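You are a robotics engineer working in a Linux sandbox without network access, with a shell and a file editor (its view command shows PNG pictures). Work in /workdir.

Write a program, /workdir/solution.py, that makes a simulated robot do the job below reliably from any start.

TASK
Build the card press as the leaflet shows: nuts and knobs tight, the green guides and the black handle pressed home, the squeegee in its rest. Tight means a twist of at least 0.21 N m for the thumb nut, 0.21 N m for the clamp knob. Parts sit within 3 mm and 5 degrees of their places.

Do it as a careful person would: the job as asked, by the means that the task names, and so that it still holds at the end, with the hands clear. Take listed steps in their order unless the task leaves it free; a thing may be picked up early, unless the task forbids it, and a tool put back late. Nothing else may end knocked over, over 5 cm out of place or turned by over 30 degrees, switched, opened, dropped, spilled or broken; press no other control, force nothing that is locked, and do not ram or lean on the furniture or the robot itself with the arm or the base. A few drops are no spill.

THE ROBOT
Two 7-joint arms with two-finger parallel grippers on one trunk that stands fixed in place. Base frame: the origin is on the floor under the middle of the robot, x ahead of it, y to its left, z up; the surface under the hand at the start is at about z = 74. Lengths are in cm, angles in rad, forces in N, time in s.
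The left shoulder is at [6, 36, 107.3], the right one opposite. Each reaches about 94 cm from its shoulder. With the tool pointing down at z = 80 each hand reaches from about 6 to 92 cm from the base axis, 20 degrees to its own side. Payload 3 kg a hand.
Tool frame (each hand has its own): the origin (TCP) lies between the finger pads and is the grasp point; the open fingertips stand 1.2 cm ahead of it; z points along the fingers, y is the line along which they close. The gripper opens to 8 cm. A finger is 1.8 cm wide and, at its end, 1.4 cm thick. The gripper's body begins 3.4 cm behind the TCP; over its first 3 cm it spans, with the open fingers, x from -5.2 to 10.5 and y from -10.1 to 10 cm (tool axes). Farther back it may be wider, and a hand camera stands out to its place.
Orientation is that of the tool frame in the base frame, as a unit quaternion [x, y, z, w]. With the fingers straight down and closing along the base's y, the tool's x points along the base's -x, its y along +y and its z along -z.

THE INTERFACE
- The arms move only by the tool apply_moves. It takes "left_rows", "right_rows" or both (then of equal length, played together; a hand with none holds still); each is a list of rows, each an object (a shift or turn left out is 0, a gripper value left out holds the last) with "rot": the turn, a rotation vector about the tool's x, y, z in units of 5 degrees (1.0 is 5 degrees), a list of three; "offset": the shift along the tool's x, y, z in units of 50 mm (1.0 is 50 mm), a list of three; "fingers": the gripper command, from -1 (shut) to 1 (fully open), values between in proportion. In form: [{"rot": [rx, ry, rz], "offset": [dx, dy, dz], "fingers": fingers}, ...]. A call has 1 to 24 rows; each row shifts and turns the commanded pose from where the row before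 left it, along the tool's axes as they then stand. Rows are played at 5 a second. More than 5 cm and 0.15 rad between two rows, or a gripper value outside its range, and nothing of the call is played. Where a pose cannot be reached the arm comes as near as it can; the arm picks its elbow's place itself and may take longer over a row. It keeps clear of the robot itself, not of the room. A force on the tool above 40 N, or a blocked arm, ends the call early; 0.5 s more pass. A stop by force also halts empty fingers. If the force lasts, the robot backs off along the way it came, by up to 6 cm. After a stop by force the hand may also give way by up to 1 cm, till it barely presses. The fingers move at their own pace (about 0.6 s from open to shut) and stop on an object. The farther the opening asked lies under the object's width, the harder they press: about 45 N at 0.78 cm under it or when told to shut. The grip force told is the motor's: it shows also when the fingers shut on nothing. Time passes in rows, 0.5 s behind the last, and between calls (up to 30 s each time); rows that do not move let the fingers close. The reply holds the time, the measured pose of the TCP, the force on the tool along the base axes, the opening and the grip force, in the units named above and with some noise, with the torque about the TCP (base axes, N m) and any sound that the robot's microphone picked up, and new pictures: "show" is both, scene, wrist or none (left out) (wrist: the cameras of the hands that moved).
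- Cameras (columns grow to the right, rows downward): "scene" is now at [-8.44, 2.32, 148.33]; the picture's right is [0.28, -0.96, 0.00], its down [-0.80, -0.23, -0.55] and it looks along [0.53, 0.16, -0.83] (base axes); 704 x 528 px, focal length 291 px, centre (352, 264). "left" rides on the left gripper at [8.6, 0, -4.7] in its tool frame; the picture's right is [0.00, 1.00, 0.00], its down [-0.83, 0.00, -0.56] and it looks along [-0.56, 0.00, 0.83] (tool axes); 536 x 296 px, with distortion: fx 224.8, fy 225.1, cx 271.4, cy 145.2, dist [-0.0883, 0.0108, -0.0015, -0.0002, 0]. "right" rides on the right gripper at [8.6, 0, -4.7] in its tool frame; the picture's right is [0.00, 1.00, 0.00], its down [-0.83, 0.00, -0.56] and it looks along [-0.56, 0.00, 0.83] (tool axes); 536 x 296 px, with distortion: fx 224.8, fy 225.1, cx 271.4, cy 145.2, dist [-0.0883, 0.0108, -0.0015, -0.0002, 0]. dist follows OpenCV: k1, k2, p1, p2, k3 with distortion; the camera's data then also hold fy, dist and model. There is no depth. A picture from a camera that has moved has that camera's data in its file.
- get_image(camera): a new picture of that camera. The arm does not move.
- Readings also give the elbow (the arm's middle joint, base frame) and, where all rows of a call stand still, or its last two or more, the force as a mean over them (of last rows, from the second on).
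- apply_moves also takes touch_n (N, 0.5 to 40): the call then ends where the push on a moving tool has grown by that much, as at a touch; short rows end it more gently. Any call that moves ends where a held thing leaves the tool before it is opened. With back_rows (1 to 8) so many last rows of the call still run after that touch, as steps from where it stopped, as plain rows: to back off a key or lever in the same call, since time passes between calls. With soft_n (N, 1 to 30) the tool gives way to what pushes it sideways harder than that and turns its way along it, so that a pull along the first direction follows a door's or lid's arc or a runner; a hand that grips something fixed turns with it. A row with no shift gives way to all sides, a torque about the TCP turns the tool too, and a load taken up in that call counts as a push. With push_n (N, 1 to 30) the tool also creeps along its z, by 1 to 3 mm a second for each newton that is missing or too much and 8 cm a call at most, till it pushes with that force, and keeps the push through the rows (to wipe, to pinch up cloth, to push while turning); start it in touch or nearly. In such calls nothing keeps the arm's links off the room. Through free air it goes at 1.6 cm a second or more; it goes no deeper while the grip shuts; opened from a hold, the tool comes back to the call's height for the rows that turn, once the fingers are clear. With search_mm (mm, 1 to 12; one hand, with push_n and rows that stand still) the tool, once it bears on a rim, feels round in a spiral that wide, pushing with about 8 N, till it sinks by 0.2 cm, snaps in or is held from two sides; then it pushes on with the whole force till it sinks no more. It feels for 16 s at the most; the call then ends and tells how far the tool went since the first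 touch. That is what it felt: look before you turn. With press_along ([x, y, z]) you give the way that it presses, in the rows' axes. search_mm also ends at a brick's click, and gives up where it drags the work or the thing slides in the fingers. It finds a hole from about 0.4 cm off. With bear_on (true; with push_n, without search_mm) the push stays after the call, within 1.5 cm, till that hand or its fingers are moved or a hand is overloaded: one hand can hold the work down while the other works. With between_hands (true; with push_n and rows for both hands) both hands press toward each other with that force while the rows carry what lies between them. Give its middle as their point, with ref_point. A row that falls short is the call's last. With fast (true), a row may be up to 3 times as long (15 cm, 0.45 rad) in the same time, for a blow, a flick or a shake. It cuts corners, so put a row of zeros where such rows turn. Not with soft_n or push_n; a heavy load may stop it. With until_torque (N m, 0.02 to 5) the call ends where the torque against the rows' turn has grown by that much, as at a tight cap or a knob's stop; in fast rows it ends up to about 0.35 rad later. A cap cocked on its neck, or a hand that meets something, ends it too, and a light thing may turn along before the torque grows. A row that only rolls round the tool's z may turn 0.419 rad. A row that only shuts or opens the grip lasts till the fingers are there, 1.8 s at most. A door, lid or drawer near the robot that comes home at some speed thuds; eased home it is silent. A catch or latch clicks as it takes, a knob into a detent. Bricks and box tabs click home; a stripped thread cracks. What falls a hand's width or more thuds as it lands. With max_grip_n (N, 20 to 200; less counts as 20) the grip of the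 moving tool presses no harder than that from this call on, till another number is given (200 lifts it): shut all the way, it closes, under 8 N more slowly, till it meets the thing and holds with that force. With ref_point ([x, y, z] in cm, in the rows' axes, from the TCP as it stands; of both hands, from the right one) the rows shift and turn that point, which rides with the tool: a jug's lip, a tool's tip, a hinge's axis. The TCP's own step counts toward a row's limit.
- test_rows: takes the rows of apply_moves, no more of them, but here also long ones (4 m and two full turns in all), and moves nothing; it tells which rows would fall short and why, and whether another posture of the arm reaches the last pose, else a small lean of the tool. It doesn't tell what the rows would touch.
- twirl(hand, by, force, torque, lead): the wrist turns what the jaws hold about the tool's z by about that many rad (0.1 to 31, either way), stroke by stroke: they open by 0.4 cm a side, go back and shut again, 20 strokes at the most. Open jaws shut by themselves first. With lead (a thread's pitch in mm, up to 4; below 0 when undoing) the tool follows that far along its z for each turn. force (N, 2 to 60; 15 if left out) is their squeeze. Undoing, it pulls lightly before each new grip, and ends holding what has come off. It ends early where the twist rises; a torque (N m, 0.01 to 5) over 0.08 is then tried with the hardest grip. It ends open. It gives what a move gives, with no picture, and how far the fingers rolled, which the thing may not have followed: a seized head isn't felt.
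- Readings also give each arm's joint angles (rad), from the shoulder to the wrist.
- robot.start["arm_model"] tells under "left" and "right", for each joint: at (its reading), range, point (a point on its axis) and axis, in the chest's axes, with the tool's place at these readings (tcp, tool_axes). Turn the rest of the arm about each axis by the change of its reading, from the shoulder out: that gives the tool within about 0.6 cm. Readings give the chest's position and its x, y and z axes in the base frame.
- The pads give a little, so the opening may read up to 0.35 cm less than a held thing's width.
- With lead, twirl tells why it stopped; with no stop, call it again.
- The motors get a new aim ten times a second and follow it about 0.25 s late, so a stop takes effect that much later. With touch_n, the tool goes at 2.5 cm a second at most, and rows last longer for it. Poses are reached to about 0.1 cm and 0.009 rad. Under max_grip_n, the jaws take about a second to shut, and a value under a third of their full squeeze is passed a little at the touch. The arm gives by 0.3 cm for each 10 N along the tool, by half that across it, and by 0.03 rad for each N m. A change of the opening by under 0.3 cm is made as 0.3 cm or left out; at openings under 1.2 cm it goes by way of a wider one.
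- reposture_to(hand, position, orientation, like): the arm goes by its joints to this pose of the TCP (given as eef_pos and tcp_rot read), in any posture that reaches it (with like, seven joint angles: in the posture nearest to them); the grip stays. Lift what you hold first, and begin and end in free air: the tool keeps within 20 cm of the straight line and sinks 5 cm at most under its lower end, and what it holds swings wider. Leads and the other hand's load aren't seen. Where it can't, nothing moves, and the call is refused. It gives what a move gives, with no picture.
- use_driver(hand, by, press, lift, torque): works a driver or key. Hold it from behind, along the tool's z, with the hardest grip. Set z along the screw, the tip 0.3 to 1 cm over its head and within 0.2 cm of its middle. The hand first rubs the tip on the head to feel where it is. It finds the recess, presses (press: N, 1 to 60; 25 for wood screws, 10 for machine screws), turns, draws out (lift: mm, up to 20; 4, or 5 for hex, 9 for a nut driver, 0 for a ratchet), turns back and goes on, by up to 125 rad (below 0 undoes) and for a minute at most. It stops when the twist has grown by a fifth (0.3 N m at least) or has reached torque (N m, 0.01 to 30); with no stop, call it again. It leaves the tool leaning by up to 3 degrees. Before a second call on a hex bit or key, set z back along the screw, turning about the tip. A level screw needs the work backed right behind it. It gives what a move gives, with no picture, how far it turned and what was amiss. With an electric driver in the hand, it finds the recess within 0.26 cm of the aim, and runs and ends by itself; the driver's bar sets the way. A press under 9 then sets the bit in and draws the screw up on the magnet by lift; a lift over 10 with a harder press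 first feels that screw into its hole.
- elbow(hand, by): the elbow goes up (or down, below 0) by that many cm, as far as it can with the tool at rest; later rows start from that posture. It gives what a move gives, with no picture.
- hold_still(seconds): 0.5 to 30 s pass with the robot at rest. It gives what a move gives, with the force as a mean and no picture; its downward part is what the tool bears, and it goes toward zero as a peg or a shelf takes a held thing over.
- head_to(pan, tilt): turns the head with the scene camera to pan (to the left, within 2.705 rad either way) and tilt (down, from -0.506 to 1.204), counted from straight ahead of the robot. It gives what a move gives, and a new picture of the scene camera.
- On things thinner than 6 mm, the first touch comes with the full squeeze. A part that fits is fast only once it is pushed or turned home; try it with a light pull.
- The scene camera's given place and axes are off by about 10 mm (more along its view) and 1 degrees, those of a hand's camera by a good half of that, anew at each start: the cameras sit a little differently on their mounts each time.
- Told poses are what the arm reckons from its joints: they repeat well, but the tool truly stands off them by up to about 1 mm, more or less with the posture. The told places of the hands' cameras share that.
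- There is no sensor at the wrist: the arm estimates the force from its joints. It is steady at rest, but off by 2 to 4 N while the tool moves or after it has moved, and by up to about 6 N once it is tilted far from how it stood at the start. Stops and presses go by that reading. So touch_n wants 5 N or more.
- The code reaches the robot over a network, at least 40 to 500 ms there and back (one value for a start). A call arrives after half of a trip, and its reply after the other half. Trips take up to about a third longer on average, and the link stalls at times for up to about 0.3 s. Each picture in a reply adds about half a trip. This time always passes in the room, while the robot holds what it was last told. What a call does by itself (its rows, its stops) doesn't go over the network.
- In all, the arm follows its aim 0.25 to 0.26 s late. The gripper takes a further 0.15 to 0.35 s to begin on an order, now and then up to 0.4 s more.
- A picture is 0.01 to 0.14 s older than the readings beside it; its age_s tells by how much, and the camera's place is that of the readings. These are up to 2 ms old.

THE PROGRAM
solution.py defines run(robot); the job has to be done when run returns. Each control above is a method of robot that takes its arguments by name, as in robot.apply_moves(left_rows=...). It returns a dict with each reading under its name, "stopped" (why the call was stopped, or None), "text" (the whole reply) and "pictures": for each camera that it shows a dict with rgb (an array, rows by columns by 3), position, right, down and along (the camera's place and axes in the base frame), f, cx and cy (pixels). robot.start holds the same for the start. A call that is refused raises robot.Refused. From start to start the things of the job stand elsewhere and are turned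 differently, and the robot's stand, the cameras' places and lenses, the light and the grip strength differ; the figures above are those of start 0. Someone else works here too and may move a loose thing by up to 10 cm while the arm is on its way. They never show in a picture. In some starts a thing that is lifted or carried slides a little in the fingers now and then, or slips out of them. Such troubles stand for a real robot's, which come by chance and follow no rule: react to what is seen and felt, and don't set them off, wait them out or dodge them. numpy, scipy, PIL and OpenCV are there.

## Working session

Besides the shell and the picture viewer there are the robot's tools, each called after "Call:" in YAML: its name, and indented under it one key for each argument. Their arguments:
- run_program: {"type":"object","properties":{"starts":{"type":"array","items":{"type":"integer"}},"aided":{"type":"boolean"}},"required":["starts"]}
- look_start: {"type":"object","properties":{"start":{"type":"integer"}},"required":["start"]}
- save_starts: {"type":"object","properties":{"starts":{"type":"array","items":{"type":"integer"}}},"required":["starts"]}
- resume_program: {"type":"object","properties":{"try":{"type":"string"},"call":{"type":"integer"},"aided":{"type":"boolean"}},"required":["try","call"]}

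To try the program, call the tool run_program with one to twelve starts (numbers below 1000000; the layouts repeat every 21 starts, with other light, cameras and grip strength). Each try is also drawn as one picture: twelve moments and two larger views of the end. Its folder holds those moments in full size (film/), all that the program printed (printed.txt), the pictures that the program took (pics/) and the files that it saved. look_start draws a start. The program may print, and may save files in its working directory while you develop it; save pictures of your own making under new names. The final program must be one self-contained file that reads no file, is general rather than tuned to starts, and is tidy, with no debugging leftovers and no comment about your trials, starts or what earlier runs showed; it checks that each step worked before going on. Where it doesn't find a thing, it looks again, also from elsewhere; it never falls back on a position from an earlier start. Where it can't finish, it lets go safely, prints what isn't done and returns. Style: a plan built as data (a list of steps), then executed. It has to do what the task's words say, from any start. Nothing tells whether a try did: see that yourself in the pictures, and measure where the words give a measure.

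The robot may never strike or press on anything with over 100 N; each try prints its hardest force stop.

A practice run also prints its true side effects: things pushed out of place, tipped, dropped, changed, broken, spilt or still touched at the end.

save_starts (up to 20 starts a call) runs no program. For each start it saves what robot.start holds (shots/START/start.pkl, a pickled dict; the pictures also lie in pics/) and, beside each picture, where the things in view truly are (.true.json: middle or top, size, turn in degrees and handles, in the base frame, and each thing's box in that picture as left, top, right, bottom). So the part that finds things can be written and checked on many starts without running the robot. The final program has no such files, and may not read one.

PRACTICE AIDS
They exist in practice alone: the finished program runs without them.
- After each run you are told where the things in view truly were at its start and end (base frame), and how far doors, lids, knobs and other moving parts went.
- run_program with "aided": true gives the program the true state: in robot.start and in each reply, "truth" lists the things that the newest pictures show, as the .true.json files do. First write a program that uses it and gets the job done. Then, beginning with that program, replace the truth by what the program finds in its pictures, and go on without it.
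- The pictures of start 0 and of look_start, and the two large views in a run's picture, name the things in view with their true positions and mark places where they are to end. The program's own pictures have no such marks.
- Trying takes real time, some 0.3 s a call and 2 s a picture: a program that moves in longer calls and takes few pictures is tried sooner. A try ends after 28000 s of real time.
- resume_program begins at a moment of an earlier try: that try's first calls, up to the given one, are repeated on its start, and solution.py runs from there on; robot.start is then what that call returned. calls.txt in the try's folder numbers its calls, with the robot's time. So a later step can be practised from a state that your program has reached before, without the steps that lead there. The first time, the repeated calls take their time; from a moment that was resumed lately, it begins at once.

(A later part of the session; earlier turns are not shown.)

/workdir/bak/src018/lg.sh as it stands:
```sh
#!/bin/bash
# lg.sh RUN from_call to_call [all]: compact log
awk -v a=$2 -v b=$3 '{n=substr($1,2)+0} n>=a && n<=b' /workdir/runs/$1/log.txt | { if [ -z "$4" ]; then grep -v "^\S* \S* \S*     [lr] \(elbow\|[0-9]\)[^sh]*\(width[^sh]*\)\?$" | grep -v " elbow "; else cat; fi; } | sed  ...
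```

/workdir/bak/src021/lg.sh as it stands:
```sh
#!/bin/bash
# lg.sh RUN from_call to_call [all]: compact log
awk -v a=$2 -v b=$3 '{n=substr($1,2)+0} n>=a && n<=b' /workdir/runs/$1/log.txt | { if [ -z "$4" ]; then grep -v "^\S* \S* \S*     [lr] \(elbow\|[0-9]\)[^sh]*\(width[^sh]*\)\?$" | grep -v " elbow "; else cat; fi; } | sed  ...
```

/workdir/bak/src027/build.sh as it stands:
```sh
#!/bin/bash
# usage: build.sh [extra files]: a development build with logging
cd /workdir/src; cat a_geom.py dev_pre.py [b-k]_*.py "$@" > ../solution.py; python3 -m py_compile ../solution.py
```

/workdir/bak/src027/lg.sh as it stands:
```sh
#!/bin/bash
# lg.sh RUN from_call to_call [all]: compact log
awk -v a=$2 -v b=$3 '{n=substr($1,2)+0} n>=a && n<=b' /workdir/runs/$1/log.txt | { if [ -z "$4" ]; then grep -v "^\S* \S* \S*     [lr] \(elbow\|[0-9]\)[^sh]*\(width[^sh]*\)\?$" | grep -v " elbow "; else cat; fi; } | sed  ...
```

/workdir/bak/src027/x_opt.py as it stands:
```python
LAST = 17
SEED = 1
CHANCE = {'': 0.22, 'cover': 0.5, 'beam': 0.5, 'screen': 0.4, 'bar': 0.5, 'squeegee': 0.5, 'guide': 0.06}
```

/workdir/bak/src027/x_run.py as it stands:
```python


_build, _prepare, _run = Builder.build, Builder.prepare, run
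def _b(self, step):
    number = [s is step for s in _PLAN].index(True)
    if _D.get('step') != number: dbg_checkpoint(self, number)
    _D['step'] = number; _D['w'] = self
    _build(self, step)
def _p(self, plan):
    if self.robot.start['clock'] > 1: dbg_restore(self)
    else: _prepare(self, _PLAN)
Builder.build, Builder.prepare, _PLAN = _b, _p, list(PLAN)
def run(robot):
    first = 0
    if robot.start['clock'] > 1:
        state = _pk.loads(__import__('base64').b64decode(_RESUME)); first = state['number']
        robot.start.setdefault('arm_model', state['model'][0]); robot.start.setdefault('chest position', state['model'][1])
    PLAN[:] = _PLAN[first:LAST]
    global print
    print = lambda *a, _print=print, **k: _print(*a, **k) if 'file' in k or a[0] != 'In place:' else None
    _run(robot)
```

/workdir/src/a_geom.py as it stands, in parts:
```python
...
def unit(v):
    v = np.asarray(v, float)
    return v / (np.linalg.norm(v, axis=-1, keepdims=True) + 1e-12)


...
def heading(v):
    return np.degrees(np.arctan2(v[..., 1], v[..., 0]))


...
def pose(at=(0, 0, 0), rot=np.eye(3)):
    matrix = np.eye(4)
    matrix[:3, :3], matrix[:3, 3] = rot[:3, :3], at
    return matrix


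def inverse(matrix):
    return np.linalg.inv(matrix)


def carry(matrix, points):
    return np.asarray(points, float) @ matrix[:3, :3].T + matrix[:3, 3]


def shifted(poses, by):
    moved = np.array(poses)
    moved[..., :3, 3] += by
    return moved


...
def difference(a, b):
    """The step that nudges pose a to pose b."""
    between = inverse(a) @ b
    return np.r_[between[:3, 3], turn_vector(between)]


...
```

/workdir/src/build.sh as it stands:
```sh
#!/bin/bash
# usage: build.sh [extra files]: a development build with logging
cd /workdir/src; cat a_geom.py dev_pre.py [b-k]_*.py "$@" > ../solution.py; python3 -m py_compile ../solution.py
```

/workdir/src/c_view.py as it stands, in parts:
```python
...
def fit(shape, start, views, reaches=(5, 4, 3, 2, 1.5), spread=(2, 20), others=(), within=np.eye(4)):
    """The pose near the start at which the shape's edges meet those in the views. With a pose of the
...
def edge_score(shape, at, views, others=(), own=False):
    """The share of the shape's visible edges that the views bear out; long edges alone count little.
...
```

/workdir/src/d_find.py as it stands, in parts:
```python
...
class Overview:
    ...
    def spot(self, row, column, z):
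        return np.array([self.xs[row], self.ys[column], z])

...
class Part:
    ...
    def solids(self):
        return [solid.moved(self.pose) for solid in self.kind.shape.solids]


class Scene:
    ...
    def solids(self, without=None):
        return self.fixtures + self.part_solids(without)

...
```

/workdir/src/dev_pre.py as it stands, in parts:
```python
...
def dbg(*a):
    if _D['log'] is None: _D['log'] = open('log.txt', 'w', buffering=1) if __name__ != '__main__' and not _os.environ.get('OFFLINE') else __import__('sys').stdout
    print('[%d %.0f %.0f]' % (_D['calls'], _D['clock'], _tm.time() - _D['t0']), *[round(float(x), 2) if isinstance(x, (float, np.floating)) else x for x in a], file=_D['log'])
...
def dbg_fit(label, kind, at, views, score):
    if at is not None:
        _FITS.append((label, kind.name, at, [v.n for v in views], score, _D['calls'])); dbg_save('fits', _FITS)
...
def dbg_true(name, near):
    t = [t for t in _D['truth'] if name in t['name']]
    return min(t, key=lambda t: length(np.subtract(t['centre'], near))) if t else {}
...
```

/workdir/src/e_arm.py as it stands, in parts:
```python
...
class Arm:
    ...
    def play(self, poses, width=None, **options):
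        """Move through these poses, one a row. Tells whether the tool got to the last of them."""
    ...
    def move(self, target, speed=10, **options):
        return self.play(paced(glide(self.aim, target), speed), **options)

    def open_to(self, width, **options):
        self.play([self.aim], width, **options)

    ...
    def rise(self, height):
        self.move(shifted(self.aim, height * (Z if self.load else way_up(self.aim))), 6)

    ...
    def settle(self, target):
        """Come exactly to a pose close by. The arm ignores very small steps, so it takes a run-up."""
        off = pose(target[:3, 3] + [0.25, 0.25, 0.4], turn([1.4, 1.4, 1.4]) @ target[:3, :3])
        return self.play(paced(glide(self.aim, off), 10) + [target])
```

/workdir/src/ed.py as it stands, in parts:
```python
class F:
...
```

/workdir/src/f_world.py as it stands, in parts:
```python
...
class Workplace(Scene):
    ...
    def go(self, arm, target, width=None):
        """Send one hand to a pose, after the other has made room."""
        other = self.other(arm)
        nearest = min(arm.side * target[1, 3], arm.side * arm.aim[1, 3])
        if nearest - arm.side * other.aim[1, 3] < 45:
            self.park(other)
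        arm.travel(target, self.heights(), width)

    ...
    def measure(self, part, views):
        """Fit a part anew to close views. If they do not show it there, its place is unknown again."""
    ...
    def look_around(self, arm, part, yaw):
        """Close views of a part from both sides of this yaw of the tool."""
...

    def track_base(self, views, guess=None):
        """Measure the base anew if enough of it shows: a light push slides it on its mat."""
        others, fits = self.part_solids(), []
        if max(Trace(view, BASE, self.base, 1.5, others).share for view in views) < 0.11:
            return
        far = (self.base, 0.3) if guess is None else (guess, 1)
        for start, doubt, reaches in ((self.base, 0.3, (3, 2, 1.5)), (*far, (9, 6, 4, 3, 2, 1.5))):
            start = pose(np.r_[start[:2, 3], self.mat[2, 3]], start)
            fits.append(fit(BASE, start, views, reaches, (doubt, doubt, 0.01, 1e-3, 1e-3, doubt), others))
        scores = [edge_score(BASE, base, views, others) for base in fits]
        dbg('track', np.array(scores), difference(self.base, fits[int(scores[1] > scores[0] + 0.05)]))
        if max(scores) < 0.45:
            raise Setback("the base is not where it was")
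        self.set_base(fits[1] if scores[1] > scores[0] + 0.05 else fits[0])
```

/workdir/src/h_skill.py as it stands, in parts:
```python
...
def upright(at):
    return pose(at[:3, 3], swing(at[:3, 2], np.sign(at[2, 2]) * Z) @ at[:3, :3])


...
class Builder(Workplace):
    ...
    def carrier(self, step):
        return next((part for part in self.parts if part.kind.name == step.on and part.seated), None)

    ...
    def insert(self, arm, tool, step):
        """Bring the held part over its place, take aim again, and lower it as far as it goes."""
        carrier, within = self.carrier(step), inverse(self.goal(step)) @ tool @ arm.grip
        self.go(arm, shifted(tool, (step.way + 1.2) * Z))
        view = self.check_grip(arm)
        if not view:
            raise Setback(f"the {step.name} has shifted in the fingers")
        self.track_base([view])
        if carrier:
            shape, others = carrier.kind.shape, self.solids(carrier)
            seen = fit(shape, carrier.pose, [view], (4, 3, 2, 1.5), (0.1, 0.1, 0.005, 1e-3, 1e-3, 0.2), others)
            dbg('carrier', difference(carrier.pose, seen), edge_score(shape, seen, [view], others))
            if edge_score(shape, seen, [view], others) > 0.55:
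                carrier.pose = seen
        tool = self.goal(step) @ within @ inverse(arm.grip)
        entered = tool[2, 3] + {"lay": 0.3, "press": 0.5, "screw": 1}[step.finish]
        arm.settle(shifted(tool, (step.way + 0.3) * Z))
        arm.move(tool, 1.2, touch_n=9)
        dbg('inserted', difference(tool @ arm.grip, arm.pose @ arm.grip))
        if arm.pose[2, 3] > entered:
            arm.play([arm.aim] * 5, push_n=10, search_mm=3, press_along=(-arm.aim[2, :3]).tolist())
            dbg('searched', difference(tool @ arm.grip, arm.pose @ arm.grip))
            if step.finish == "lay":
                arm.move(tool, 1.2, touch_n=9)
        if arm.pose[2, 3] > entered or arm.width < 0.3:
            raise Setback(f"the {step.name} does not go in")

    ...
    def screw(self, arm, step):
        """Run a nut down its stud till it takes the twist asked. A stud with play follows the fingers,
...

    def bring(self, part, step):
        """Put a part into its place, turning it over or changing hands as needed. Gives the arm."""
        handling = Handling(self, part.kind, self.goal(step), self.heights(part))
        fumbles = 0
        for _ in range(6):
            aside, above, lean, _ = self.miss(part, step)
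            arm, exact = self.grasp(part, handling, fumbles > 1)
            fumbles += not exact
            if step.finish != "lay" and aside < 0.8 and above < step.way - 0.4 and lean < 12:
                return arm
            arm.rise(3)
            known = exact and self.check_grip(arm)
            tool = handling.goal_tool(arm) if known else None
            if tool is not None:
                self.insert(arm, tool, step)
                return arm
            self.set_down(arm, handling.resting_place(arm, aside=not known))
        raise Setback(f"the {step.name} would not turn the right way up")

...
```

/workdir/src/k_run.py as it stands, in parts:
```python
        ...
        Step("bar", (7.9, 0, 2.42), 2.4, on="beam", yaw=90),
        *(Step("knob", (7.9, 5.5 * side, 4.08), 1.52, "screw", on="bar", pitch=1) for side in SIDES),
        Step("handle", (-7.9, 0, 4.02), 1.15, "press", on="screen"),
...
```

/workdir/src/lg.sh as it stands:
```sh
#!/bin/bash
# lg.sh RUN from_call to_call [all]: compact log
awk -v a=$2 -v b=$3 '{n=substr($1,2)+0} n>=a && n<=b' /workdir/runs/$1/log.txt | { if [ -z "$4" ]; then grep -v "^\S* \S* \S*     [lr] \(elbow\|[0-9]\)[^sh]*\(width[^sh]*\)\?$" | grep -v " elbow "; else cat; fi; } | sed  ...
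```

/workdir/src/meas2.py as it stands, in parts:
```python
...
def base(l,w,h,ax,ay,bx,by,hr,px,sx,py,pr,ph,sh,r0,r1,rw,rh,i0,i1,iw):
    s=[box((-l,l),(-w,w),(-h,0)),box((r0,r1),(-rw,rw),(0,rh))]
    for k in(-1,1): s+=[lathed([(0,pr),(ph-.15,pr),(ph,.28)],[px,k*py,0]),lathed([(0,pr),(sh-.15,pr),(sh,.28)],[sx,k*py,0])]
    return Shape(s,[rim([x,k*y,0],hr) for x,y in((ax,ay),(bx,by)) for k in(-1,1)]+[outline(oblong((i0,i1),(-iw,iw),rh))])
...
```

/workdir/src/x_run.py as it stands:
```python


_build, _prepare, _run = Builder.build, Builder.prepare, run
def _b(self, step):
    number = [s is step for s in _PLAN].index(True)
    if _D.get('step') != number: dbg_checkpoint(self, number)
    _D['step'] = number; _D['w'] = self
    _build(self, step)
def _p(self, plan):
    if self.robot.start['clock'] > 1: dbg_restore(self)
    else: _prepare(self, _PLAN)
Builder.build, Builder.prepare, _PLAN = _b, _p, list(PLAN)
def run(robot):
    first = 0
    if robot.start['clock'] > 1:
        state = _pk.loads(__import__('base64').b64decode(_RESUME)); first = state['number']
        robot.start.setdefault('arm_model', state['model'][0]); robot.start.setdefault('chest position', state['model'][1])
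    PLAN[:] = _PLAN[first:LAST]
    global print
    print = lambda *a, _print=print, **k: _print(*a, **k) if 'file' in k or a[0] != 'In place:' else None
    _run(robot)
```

```bash
cd /workdir/src; cp ../bak/src027/h_skill.py h_skill.py; python3 - <<'E'
from ed import F
with F('h_skill.py') as r:
    r('''        self.track_base([view])
        if carrier:
            shape, others = carrier.kind.shape, self.solids(carrier)
            seen = fit(shape, carrier.pose, [view], (4, 3, 2, 1.5), (0.1, 0.1, 0.005, 1e-3, 1e-3, 0.2), others)
            dbg('carrier', difference(carrier.pose, seen), edge_score(shape, seen, [view], others))
            if edge_score(shape, seen, [view], others) > 0.55:
                carrier.pose = seen
''','''        self.track_base([view])
        if carrier:
            self.track_seated(carrier, [view])
''')
    r('''    def bring(self, part, step):
''','''    def clamp(self, arm, step):
        """Screw a knob tight. That can shift the beam along its bearings: slide it back by the knob."""
        knob, bar = arm.load, self.carrier(step)
        self.screw(arm, step)
        tool, width = upright(arm.aim), arm.width
        for _ in range(3):
            knob.pose[:2, 3] = tool[:2, 3]
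            arm.rise(3)
            views = self.look_around(arm, bar, heading(self.base[:3, 0]))
            self.track_base(views)
            self.track_seated(bar, views)
            off = carry(inverse(self.base), bar.pose[:3, 3])[1]
            dbg('bar off', off, dbg_true('clamp bar', tool[:3, 3]).get('centre'), dbg_true('beam', tool[:3, 3]).get('centre'), dbg_true('small screen', tool[:3, 3]).get('centre'), dbg_true('nut', tool[:3, 3]).get('centre'))
            if abs(off) < 0.13:
                break
            self.go(arm, shifted(tool, 3 * Z), width)
            if arm.move(tool, 2.5, touch_n=8):
                tool = shifted(tool, -off * self.base[:3, 1])
                arm.open_to(0)
                arm.move(tool)
                arm.open_to(width)

    def bring(self, part, step):
''')
with F('f_world.py') as r:
    r('''    def track_base(self, views, guess=None):
''','''    def track_seated(self, part, views):
        """Follow a seated part within its play."""
        shape, others = part.kind.shape, self.solids(part)
        seen = fit(shape, part.pose, views, (4, 3, 2, 1.5), (0.1, 0.1, 0.005, 1e-3, 1e-3, 0.2), others)
        dbg('carrier', difference(part.pose, seen), edge_score(shape, seen, views, others), [v.n for v in views])
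        dbg_fit('seated', part.kind, seen, views, 0)
        if edge_score(shape, seen, views, others) > 0.55:
            part.pose = seen

    def track_base(self, views, guess=None):
''')
with F('k_run.py') as r:
    r('1.52, "screw", on="bar"','1.52, "clamp", on="bar"')
E
grep -n 'finish' *.py | grep -v '^x_'; sed -i 's/{"lay": 0.3, "press": 0.5, "screw": 1}\[step.finish\]/{"lay": 0.3, "press": 0.5, "screw": 1, "clamp": 1}[step.finish]/' h_skill.py;  python3 res.py 026_start26 13 15; ./build.sh x_run.py x_opt.py
```

```text
h_skill.py:11:    finish: what makes it fast; on: the earlier part that takes it; pitch: that of its thread, in mm."""
h_skill.py:15:    finish: str = "lay"
h_skill.py:144:        entered = tool[2, 3] + {"lay": 0.3, "press": 0.5, "screw": 1}[step.finish]
h_skill.py:151:            if step.finish == "lay":
h_skill.py:219:            if step.finish != "lay" and aside < 0.8 and above < step.way - 0.4 and lean < 12:
h_skill.py:256:        allowed = 0.24 if step.finish == "lay" and part.placings < 3 else 0.38
h_skill.py:263:        getattr(self, step.finish)(arm, step)
call 555
```

Call:
resume_program:
  try: "026_start26"
  call: 555
  aided: true

```text
start 26: the program ran to its end; ended at 1987 s after 117 calls; force stops 0; side effects: none; picture: runs/029_start26/film.png
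truly, at the start (base frame, cm): bearing block middle [53.0, 4.1, 75.9], turned -4.0 degrees; bearing cover middle [51.0, -4.2, 75.3], turned 143.0 degrees; bearing block middle [55.0, -21.6, 75.6], turned 15.0 degrees; bearing cover middle [39.8, -12.2, 75.3], turned -179.0 degrees; hinge beam middle [41.5, 52.0, 77.1], turned -90.0 degrees; small screen middle [58.9, 61.0, 76.3], turned 56.0 degrees; clamp bar middle [71.7, -6.6, 74.9], turned -143.0 degrees; card squeegee middle [33.0, 51.5, 77.6], turned 95.0 degrees; thumb nut middle [30.5, 1.0, 75.3], turned -97.0 degrees; thumb nut middle [43.0, -0.5, 75.6], turned -90.0 degrees; clamp knob middle [48.0, -18.1, 75.8], turned 3.0 degrees; clamp knob middle [36.9, -21.0, 75.3], turned -120.0 degrees; screen guide middle [29.9, 13.2, 75.1], turned -123.0 degrees; screen guide middle [33.3, -14.4, 76.0], turned -169.0 degrees; screen guide middle [30.3, -16.3, 75.1], turned 138.0 degrees; screen guide middle [42.8, -23.0, 75.1], turned 134.0 degrees
truly, at the end (base frame, cm): bearing block middle [58.8, 33.6, 77.9], turned 89.0 degrees; bearing cover middle [58.8, 12.5, 79.3], turned -90.0 degrees; bearing block middle [58.7, 12.5, 77.9], turned 90.0 degrees; bearing cover middle [58.8, 33.6, 79.3], turned -90.0 degrees; hinge beam middle [56.4, 23.1, 79.1], turned -90.0 degrees; small screen middle [47.4, 23.2, 78.7], turned -90.0 degrees; clamp bar middle [56.1, 23.1, 79.3], turned -90.0 degrees; card squeegee middle [33.0, 51.5, 77.6], turned 95.0 degrees; thumb nut middle [60.9, 33.6, 80.5], turned 70.0 degrees; thumb nut middle [60.9, 12.6, 80.5], turned -34.0 degrees; clamp knob middle [56.1, 17.6, 80.7], turned -124.0 degrees; clamp knob middle [56.2, 28.6, 80.7], turned 3.0 degrees; screen guide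 middle [38.6, 28.6, 77.4], turned -129.0 degrees; screen guide middle [42.8, 13.3, 77.4], turned -98.0 degrees; screen guide middle [38.6, 17.6, 77.4], turned -130.0 degrees; screen guide middle [42.8, 32.9, 77.4], turned 149.0 degrees
The card press is built.
```

```bash
cd /workdir/src; grep "track\|carrier\|bar off\|miss" ../runs/029_start26/log.txt | cut -c1-200; W=170 ./lg.sh 029_start26 577 600 all | grep -v "track\|carrier\| v[0-9]"
```

```text
[555 0 3] miss knob [ -8.21 -35.57  -4.87   0.    -0.    15.15] [48.0, -18.1, 75.8]
[569 1471 25] track [0.82 0.82] [-0.04  0.03  0.    0.    0.    0.12]
[569 1471 25] carrier [-0.03  0.03  0.    0.   -0.    0.24] 0.63 [5]
[582 1650 290] track [0.79 0.79] [-0.03 -0.03  0.   -0.    0.   -0.08]
[582 1650 291] carrier [ 0.03 -0.08 -0.    0.   -0.    0.09] 0.53 [6, 7]
[582 1650 291] bar off -0.16 [56.2, 22.8, 79.3] [56.4, 22.8, 79.1] [47.4, 23.0, 78.7] [61.0, 12.5, 80.5]
[593 1673 309] track [0.8 0.8] [ 0.02 -0.   -0.   -0.    0.   -0.01]
[593 1673 309] carrier [ 0.04 -0.07 -0.    0.   -0.    0.17] 0.54 [8, 9]
[593 1673 309] bar off -0.16 [56.2, 22.8, 79.3] [56.4, 22.8, 79.1] [47.4, 23.0, 78.7] [61.0, 12.5, 80.5]
[604 1696 329] track [0.81 0.81] [-0.03  0.05 -0.   -0.    0.    0.  ]
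[604 1696 329] carrier [ 0.03 -0.05 -0.    0.   -0.   -0.05] 0.53 [10, 11]
[604 1696 329] bar off -0.16 [56.1, 22.9, 79.3] [56.4, 22.8, 79.1] [47.4, 23.1, 78.7] [60.9, 12.5, 80.5]
[616 1720 347] track [0.78 0.78] [-0.05  0.04  0.   -0.    0.   -0.03]
[616 1720 348] miss knob [-0.06 -0.16  0.02  0.   -0.   -8.61] [56.1, 17.4, 80.7]
[616 1720 350] miss knob [-18.82 -50.06  -5.67  42.52  -8.28 -14.44] [56.1, 17.4, 80.7]
[629 1748 371] track [0.91 0.91] [-0.03  0.06 -0.01 -0.    0.    0.04]
[629 1748 372] carrier [ 0.06 -0.12 -0.    0.   -0.   -0.09] 0.55 [18]
[641 1922 672] track [0.79 0.79] [ 0.   -0.04  0.   -0.    0.   -0.03]
[641 1922 672] carrier [ 0.07 -0.09 -0.    0.    0.    0.18] 0.46 [19, 20]
[641 1922 672] bar off -0.16 [56.1, 23.0, 79.3] [56.4, 22.9, 79.1] [47.4, 23.1, 78.7] [60.9, 33.6, 80.5]
[651 1942 686] track [0.78 0.78] [-0.01 -0.    0.   -0.    0.   -0.01]
[651 1942 687] carrier [ 0.18 -0.09 -0.    0.    0.    0.16] 0.5 [21, 22]
[651 1942 687] bar off -0.16 [56.1, 23.1, 79.3] [56.4, 23.0, 79.1] [47.4, 23.2, 78.7] [60.9, 33.6, 80.5]
[661 1963 702] track [0.77 0.78] [ 0.02 -0.02 -0.   -0.    0.    0.01]
[661 1963 702] carrier [ 0.21 -0.09 -0.    0.    0.    0.07] 0.46 [23, 24]
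[661 1963 702] bar off -0.16 [56.1, 23.1, 79.3] [56.4, 23.0, 79.1] [47.4, 23.2, 78.7] [60.9, 33.6, 80.5]
[671 1983 717] track [0.77 0.77] [-0.01  0.03  0.   -0.    0.    0.01]
[671 1983 718] miss knob [-0.02  0.02  0.03  0.   -0.   17.85] [56.2, 28.6, 80.7]
577 l twirl {'by': 31, 'torque': 0.38, 'lead': 0.1} [56.17 17.21 81.76] e [ 0.02 -0.07 -0.07] [ 0.2 -0.1 94. ] F [1. 0. 0.] w 4.11 0 J-14/28/32 fingers rolled: 8.378 stro
578 l 3 [56.19 17.23 84.77] e [0.01 0.03 0.01] [-0. -0. 0.] F [ 1. 3. -1.] w 4.11 0 J-16/24/35
579 l 15 {'width': 8} [55.3 24.32 90.56] e [-0.05 0. -0.02] [-0.1 -0.3 0. ] F [ 1. -1. 0.] w 7.99 0 J-10/9/23
581 l 15 {'width': 8} [54.81 21.81 90.54] e [ 0.04 0.03 -0.04] [-0. 0.1 -0. ] F [0. 2. 0.] w 7.99 0 J1/9/14
582 bar off -0.16 [56.2, 22.8, 79.3] [56.4, 22.8, 79.1] [47.4, 23.0, 78.7] [61.0, 12.5, 80.5]
583 l 24 {'width': 4.11} [56.01 17.72 85.54] e [ 0. -0.03 0.1 ] [ 0.2 -0.2 -0.3] F [3. 3. 1.] w 4.11 0 J-19/23/37
584 l 4 {'width': 4.11} [56.13 17.24 84.8 ] e [-0.04 0.03 0.04] [ 0.1 -0.1 -0.4] F [1. 1. 1.] w 4.11 0 J-21/26/40
585 l 7 {'touch_n': 8} [56.21 17.21 81.83] e [0.04 0. 0.07] [ 0.1 -0.1 -0.1] F [3. 0. 4.] w 4.11 0 J-18/30/36
586 l 1 {'width': 0} [56.2 17.23 81.83] e [0.03 0.02 0.07] [ 0.2 0.1 -0.1] F [2. 2. 3.] w 2.58 24 J-18/30/36
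587 l 1 [56.19 17.24 81.83] e [ 0.02 -0.13 0.07] [ 0.3 -0.1 -0.1] F [ 4. -2. 3.] w 2.58 24 J-18/30/36
588 l 1 {'width': 4.11} [56.17 17.41 81.84] e [-0. 0.04 0.08] [-0.2 -0.2 -0.1] F [ 3. 2. -0.] w 4.11 0 J-19/30/37
589 l 3 [56.13 17.34 84.75] e [-0.04 -0.03 -0.01] [-0.3 -0.2 -0.1] F [2. 2. 2.] w 4.11 0 J-22/26/40
590 l 15 {'width': 8} [55.34 24.32 90.71] e [0.01 0.04 0.12] [-0.1 -0.2 0.1] F [3. 2. 1.] w 7.99 0 J-16/9/29
592 l 15 {'width': 8} [54.73 21.74 90.7 ] e [-0.01 -0. 0.11] [-0.1 -0. 0.2] F [2. 0. 0.] w 7.99 0 J-3/8/19
593 bar off -0.16 [56.2, 22.8, 79.3] [56.4, 22.8, 79.1] [47.4, 23.0, 78.7] [61.0, 12.5, 80.5]
594 l 24 {'width': 4.11} [56.01 17.88 85.55] e [0.01 0. 0.11] [ 0. 0. -0.2] F [1. 2. 2.] w 4.11 0 J-25/25/43
595 l 4 {'width': 4.11} [56.22 17.34 84.95] e [ 0.05 -0.03 0.19] [ 0. -0.1 0. ] F [2. 2. 1.] w 4.11 0 J-27/28/46
596 l 7 {'touch_n': 8} [56.15 17.33 81.91] e [-0.02 -0.04 0.15] [ 0. -0.1 0. ] F [1. 0. 2.] w 4.11 0 J-24/32/42
597 l 1 {'width': 0} [56.16 17.3 81.92] e [-0.01 -0.07 0.16] [ 0. -0.1 0.1] F [ 2. -1. 2.] w 2.58 24 J-24/32/42
598 l 1 [56.16 17.31 81.92] e [-0.01 -0.21 0.16] [-0.1 -0. 0.2] F [ 4. -4. 2.] w 2.58 24 J-24/32/42
599 l 1 {'width': 4.11} [56.16 17.31 81.92] e [-0.01 -0.21 0.16] [-0.1 -0. 0.2] F [1. 1. 2.] w 4.08 0 J-24/32/42
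600 l 3 [56.14 17.52 84.88] e [-0.03 -0. 0.12] [-0.1 -0.1 -0.1] F [ 3. 3. -0.] w 4.08 0 J-28/28/46
```

```bash
cd /workdir/src; cp ../bak/src027/h_skill.py ../bak/src027/f_world.py .; python3 - <<'E'
from ed import F
with F('h_skill.py') as r:
    r('''{"lay": 0.3, "press": 0.5, "screw": 1}[step.finish]''','''{"lay": 0.3, "press": 0.5, "screw": 1, "clamp": 1}[step.finish]''')
    r('''    def bring(self, part, step):
''','''    def clamp(self, arm, step):
        """Screw a knob tight. That can shift the beam along its bearings: ease it back by the knob."""
        knob = arm.load
        self.screw(arm, step)
        tool, width = upright(arm.aim), arm.width
        for _ in range(3):
            arm.rise(3)
            self.inspect(arm, knob, heading(-tool[:3, 0]))
            shift = step.spot[1] - carry(inverse(self.base), carry(knob.pose, knob.kind.middle))[1]
            dbg('bar off', -shift, dbg_true('clamp bar', tool[:3, 3]).get('centre'), dbg_true('beam', tool[:3, 3]).get('centre'), dbg_true('small screen', tool[:3, 3]).get('centre'), dbg_true('nut', tool[:3, 3]).get('centre'), dbg_true('knob', tool[:3, 3]).get('yaw'))
            if not 0.12 < abs(shift) < 0.45:
                break
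            tool[:2, 3] = knob.pose[:2, 3]
            self.go(arm, shifted(tool, 3 * Z), width)
            if arm.settle(shifted(tool, 2.5 * Z)) and arm.move(tool, 2.5, touch_n=8):
                arm.open_to(0)
                arm.ease(shift * self.base[:3, 1])
                arm.open_to(width)

    def bring(self, part, step):
''')
    r('''    def sits(self, arm, part, step, yaw):
        views = self.look_around(arm, part, yaw)
        self.track_base(views)
        self.measure(part, views)
''','''    def inspect(self, arm, part, yaw):
        views = self.look_around(arm, part, yaw)
        self.track_base(views)
        self.measure(part, views)

    def sits(self, arm, part, step, yaw):
        self.inspect(arm, part, yaw)
''')
with F('e_arm.py') as r:
    r('''    def let_go(self):
''','''    def ease(self, shift):
        """Take some weight off what is held and slide it a little. The arm gives, so it aims further
        till the tool has come that far."""
        aim, start = self.aim, self.pose[:3, 3]
        for more in (0, 0.07, 0.14, 0.21):
            self.play([shifted(aim, shift + more * unit(shift) + 0.2 * Z)])
            if (self.pose[:3, 3] - start - shift) @ unit(shift) > -0.04:
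                break

    def let_go(self):
''')
E
python3 res.py 026_start26 13 15; ./build.sh x_run.py x_opt.py
```

```text
call 555
```

Call:
resume_program:
  try: "026_start26"
  call: 555
  aided: true

```text
start 26: the program ran to its end; ended at 1920 s after 81 calls; force stops 0; side effects: none; picture: runs/030_start26/film.png
truly, at the start (base frame, cm): bearing block middle [53.0, 4.1, 75.9], turned -4.0 degrees; bearing cover middle [51.0, -4.2, 75.3], turned 143.0 degrees; bearing block middle [55.0, -21.6, 75.6], turned 15.0 degrees; bearing cover middle [39.8, -12.2, 75.3], turned -179.0 degrees; hinge beam middle [41.5, 52.0, 77.1], turned -90.0 degrees; small screen middle [58.9, 61.0, 76.3], turned 56.0 degrees; clamp bar middle [71.7, -6.6, 74.9], turned -143.0 degrees; card squeegee middle [33.0, 51.5, 77.6], turned 95.0 degrees; thumb nut middle [30.5, 1.0, 75.3], turned -97.0 degrees; thumb nut middle [43.0, -0.5, 75.6], turned -90.0 degrees; clamp knob middle [48.0, -18.1, 75.8], turned 3.0 degrees; clamp knob middle [36.9, -21.0, 75.3], turned -120.0 degrees; screen guide middle [29.9, 13.2, 75.1], turned -123.0 degrees; screen guide middle [33.3, -14.4, 76.0], turned -169.0 degrees; screen guide middle [30.3, -16.3, 75.1], turned 138.0 degrees; screen guide middle [42.8, -23.0, 75.1], turned 134.0 degrees
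truly, at the end (base frame, cm): bearing block middle [58.9, 33.5, 77.9], turned 89.0 degrees; bearing cover middle [58.9, 12.4, 79.3], turned -90.0 degrees; bearing block middle [58.8, 12.4, 77.9], turned 90.0 degrees; bearing cover middle [58.9, 33.5, 79.3], turned -90.0 degrees; hinge beam middle [56.5, 22.9, 79.1], turned -90.0 degrees; small screen middle [47.5, 23.1, 78.7], turned -90.0 degrees; clamp bar middle [56.2, 23.0, 79.3], turned -90.0 degrees; card squeegee middle [33.0, 51.5, 77.6], turned 95.0 degrees; thumb nut middle [61.0, 33.5, 80.5], turned 70.0 degrees; thumb nut middle [61.0, 12.5, 80.5], turned -34.0 degrees; clamp knob middle [56.3, 17.4, 80.7], turned 17.0 degrees; clamp knob middle [56.3, 28.4, 80.7], turned 154.0 degrees; screen guide middle [38.7, 28.5, 77.4], turned -129.0 degrees; screen guide middle [42.9, 13.2, 77.4], turned -98.0 degrees; screen guide middle [38.7, 17.5, 77.4], turned -129.0 degrees; screen guide middle [42.9, 32.8, 77.4], turned 149.0 degrees
The card press is built.
```

```bash
cd /workdir/src; grep "track\|carrier\|bar off\|miss\|measure" ../runs/030_start26/log.txt | cut -c1-200; W=170 ./lg.sh 030_start26 577 610 all | grep -v "track\|carrier\| v[0-9]\|measure"
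```

```text
[555 0 3] miss knob [ -8.21 -35.57  -4.87   0.    -0.    15.15] [48.0, -18.1, 75.8]
[560 1453 13] measure knob 0.78 [0.75 0.69] [ 47.93 -18.12  76.08] tilt 0.0/-54 yaw 67.1 moved [-0.04  0.01 -0.03] mid [ 47.96 -18.06  75.78]
[562 1460 17] measure knob 0.8 [0.76 0.66 0.8 ] [ 47.95 -18.11  76.1 ] tilt 0.0/2 yaw 67.0 moved [0.01 0.01 0.02] mid [ 47.97 -18.05  75.8 ]
[569 1471 26] track [0.82 0.82] [-0.14 -0.03 -0.    0.    0.    0.03]
[569 1471 26] carrier [ 0.05 -0.12  0.    0.   -0.    0.07] 0.58
[572 1476 36]     l 5 {'push_n': 10, 'search_mm': 3, 'press_along': [0.0036871377542288496, -0.0025341565672387205, 0.9999899914827519]}  [56.14 17.26 81.99] e [ 0.06 -0.1  -0.89] [ 0. -0. -0.] F [1. 
[582 1647 285] track [0.81 0.81] [ 0.09 -0.    0.01 -0.    0.    0.1 ]
[582 1647 286] measure knob 0.75 [0.58 0.82] [56.17 17.22 80.98] tilt 0.0/-83 yaw 80.6 moved [-0.06 -0.04  0.01] mid [56.18 17.29 80.68]
[582 1647 286] bar off -0.12 [56.2, 22.8, 79.3] [56.4, 22.8, 79.1] [47.4, 23.0, 78.7] [61.0, 12.5, 80.5] 16.0
[589 1668 296] track [0.76 0.76] [-0.03 -0.   -0.    0.    0.   -0.06]
[589 1668 297] measure knob 0.7 [0.73 0.57] [56.16 17.19 81.  ] tilt 0.0/168 yaw -125.3 moved [-0.01 -0.03  0.02] mid [56.12 17.13 80.7 ]
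[589 1668 297] miss knob [ -0.07  -0.2    0.02   0.    -0.   -22.36] [56.2, 17.3, 80.7]
[589 1668 299] miss knob [-18.92 -49.93  -5.68  42.52  -8.3  -14.5 ] [56.2, 17.3, 80.7]
[594 1681 306] measure knob 0.75 [0.76 0.73] [ 37.21 -21.5   75.34] tilt 42.8/-109 yaw -58.6 moved [-0.03 -0.    0.03] mid [ 37.3  -21.36  75.08]
[596 1685 309] measure knob 0.73 [0.74 0.73 0.7 ] [ 37.22 -21.5   75.35] tilt 42.8/-109 yaw -58.6 moved [0.01 0.01 0.01] mid [ 37.32 -21.35  75.1 ]
[603 1697 318] track [0.82 0.82] [ 0.04  0.05 -0.01  0.    0.   -0.  ]
[603 1697 318] carrier [-0.18  0.16  0.    0.   -0.    0.13] 0.49
[606 1704 332]     l 5 {'push_n': 10, 'search_mm': 3, 'press_along': [0.0011094197734584812, -0.00589491695843074, 0.9999820094090789]}  [56.24 28.24 82.38] e [-0.06 -0.21 -0.9 ] [ 0.3  0.2 -0.1] F [2
[616 1885 610] track [0.78 0.78] [-0.04 -0.05  0.01 -0.    0.   -0.11]
[616 1885 610] measure knob 0.77 [0.78 0.64] [56.25 28.22 80.98] tilt 0.0/141 yaw 12.1 moved [ 0.02 -0.01 -0.  ] mid [56.32 28.23 80.68]
[616 1885 610] bar off -0.15 [56.2, 22.8, 79.3] [56.4, 22.8, 79.1] [47.4, 23.0, 78.7] [61.0, 33.5, 80.5] 154.0
[630 1906 630] track [0.77 0.77] [ 0.01  0.04  0.   -0.    0.    0.03]
[630 1906 631] measure knob 0.77 [0.67 0.75] [56.24 28.41 80.96] tilt 0.0/-60 yaw 13.0 moved [-0.01  0.2  -0.02] mid [56.31 28.43 80.66]
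[630 1906 631] bar off 0.01 [56.2, 23.0, 79.3] [56.5, 22.9, 79.1] [47.5, 23.1, 78.7] [61.0, 33.5, 80.5] 154.0
[635 1916 636] track [0.79 0.79] [-0.01 -0.01 -0.   -0.    0.    0.1 ]
[635 1916 637] measure knob 0.68 [0.56 0.7 ] [56.23 28.43 80.98] tilt 0.0/166 yaw 12.2 moved [-0.01  0.02  0.02] mid [56.3  28.45 80.68]
[635 1916 637] miss knob [-0.02  0.01 -0.01  0.   -0.   12.24] [56.3, 28.4, 80.7]
577 l twirl {'by': 31, 'torque': 0.38, 'lead': 0.1} [56.17 17.23 81.95] e [-0.02 0.01 0.12] [ 0.3 0. 68.2] F [1. 2. 0.] w 4.15 0 J-21/30/39 fingers rolled: 8.657 strokes:
578 l 3 [56.11 17.22 84.95] e [-0.06 0. 0. ] [-0. 0. 0.] F [2. 2. 1.] w 4.15 0 J-24/26/43
579 l 9 {'width': 8} [54.94 15.66 86.26] e [-0.05 0.02 -0.07] [-0. 0. 0.1] F [1. 2. 1.] w 7.99 0 J-15/21/36
581 l 15 {'width': 8} [54.76 18.81 86.3 ] e [-0.01 -0.03 -0.03] [-0.1 -0.2 -0.2] F [0. 0. 3.] w 7.99 0 J-36/26/54
582 bar off -0.12 [56.2, 22.8, 79.3] [56.4, 22.8, 79.1] [47.4, 23.0, 78.7] [61.0, 12.5, 80.5] 16.0
583 l 3 [54.72 18.81 89.29] e [-0.04 -0.02 -0.02] [-0.1 -0.2 -0.1] F [1. 0. 1.] w 7.99 0 J-41/22/59
584 l 24 {'width': 8} [55.7 19.09 87.47] e [-0.03 -0.06 -0.09] [-0.2 0.1 -0.2] F [ 2. 2. -0.] w 7.99 0 J-7/16/25
585 l 17 {'width': 8} [56.36 19.35 86.18] e [-0.05 -0.02 -0.15] [-0. -0.2 -0.2] F [1. 4. 1.] w 7.99 0 J14/17/4
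587 l 24 {'width': 8} [54.76 17.82 86.16] e [-0.03 0.01 -0.15] [-0.1 0.1 -0.5] F [2. 1. 1.] w 7.99 0 J-16/19/35
588 l 11 {'width': 8} [54.05 17.2 86.22] e [-0.04 0.05 -0.11] [ 0.1 -0. -0.3] F [2. 2. 0.] w 7.99 0 J-30/24/50
589 miss knob [ -0.07 -0.2 0.02 0. -0. -22.36] [56.2, 17.3, 80.7]
589 RESULT knob [0.22 0.02 0. 0. ]
589 memory 285
589 === STEP 14 knob
589 plan knob [ 37.24 -21.5 75.31] tilt 43.2/-109 yaw -121.6 -> left cost 12.4 direct 0.0 grasp [0.07 0. 0.8 ] off 0 w 2.7 tooltilt 43 yaw -104
589 miss knob [-18.92 -49.93 -5.68 42.52 -8.3 -14.5 ] [56.2, 17.3, 80.7]
589 plan knob [ 37.24 -21.5 75.31] tilt 43.2/-109 yaw -121.6 -> left cost 12.4 direct 0.0 grasp [0.07 0. 0.8 ] off 0 w 2.7 tooltilt 43 yaw -104
590 l 12 {'width': 8} [ 35.42 -22.57 80.63] e [-0.16 0. -0.06] [ 0.1 -0.2 -0.3] F [ 1. 3. -1.] w 7.99 0 J31/47/36
591 l elbow {'by': 20} [ 35.45 -22.57 80.67] e [-0.13 0. -0.02] [ 0. -0. -0.3] F [ 2. 1. -0.] w 7.99 0 J55/40/9 left hand out of reach, approached as far as the arm can: 
593 l 15 {'width': 8} [ 38.8 -22.78 80.69] e [ 0.02 0.03 -0. ] [-0.3 0.2 0.2] F [2. 2. 3.] w 7.99 0 J69/43/-9
594 plan knob [ 37.21 -21.5 75.34] tilt 42.8/-109 yaw -58.6 -> left cost 12.3 direct 0.0 grasp [0.07 0. 0.8 ] off 0 w 2.7 tooltilt 43 yaw -105
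595 l 11 {'width': 3.36} [ 36.95 -22.03 79.11] e [-0.02 -0.03 -0.02] [-0.1 -0.1 -0.1] F [-1. 1. 3.] w 3.4 0 J77/65/-12
596 follow [-0.01 0.02 0. -0. 0.07 -0.08]
597 l 2 [ 37.03 -21.98 78.44] e [0.02 0.02 0. ] [-0.2 -0.1 0.1] F [1. 4. 2.] w 3.4 0 J77/66/-12
598 l 6 {'touch_n': 8} [ 37.09 -21.98 75.93] e [-0.02 0.05 -0.01] [-0.2 -0.1 0.1] F [-0. 3. 2.] w 3.4 0 J76/69/-12
599 l 1 {'max_grip_n': 200, 'width': 0} [ 37.09 -21.98 75.93] e [-0.02 0.05 -0.01] [-0.2 -0.1 0.1] F [-0. 3. 2.] w 2.55 24 J76/69/-12
600 l 3 [ 37.14 -21.92 78.92] e [ 0.03 0.11 -0.02] [-0.2 -0.1 0.1] F [-1. 2. 1.] w 2.55 24 J76/65/-12
601 grip knob [0.64 0.65 0.65] [0.01 0.01 0.77] change [0.03 0.05 0. ] [ 0. 0.1 -0. ]
602 l 19 [56.17 28.43 84.49] e [-0.1 0.1 0.02] [0.2 0. 0.2] F [2. 2. 2.] w 2.55 25 J16/17/-7
603 grip knob [0.64 0.72 0.3 ] [-0.02 0.01 0.77] change [-0.02 -0. 0. ] [ 0.3 -0. 0. ]
604 l 2 [56.3 28.44 83.62] e [-0.03 0.05 0.05] [ 0. -0.2 0.1] F [ 2. 4. -0.] w 2.55 24 J16/18/-7
605 l 8 {'touch_n': 9} [56.3 28.45 83.28] e [-0.03 0.06 1.53] [ 0. -0.2 0.1] F [3. 2. 0.] w 2.55 24 J16/18/-6 stop4: touch
605 inserted [-0.04 -0.05 1.53 0.16 0.15 0.07]
606 l 5 {'push_n': 10, 'search_mm': 3, 'press_along': [0.0011094197734584812, -0.00589491695843074, 0.9999820094090789]} [56.24 28.24 82.38] e [-0.06 -0.21 -0.9 ] [ 0.3 0
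606 searched [ 0.17 -0. 0.63 -0.15 0.33 -0.04]
606 keys ['stopped', 'text', 'clock', 'head pan, tilt', 'fingers rolled', 'strokes', 'truth', 'pictures']
607 l twirl {'by': 12, 'torque': 0.38, 'lead': 1} [56.19 28.2 82.31] e [-0.05 -0.04 -0.07] [-0.3 0.7 32. ] F [ 2. 1. -0.] w 3.94 0 J-13/21/20 fingers rolled: 12.008 strok
608 l 1 [56.17 28.19 81.84] e [-0.02 -0.01 0.01] [-0.4 0.2 -0.2] F [3. 2. 2.] w 3.94 0 J-13/22/20
608 keys ['stopped', 'text', 'clock', 'head pan, tilt', 'fingers rolled', 'strokes', 'truth', 'pictures']
609 l twirl {'by': 31, 'torque': 0.38, 'lead': 0.1} [56.21 28.23 81.68] e [ 0.02 0.03 -0.15] [ -0.4 1.1 -110.5] F [2. 2. 1.] w 4.05 0 J-40/30/45 fingers rolled: 17.628 st
610 l 1 [56.2 28.26 81.88] e [-0.01 0.03 0.05] [-0.3 0. -0.2] F [3. 2. 0.] w 4.05 0 J-41/30/45
610 keys ['stopped', 'text', 'clock', 'head pan, tilt', 'fingers rolled', 'strokes', 'truth', 'pictures']
```

```bash
cd /workdir/src; echo "LAST = 17" > x_opt.py; ./build.sh x_run.py x_opt.py
```

```text
(no output)
```

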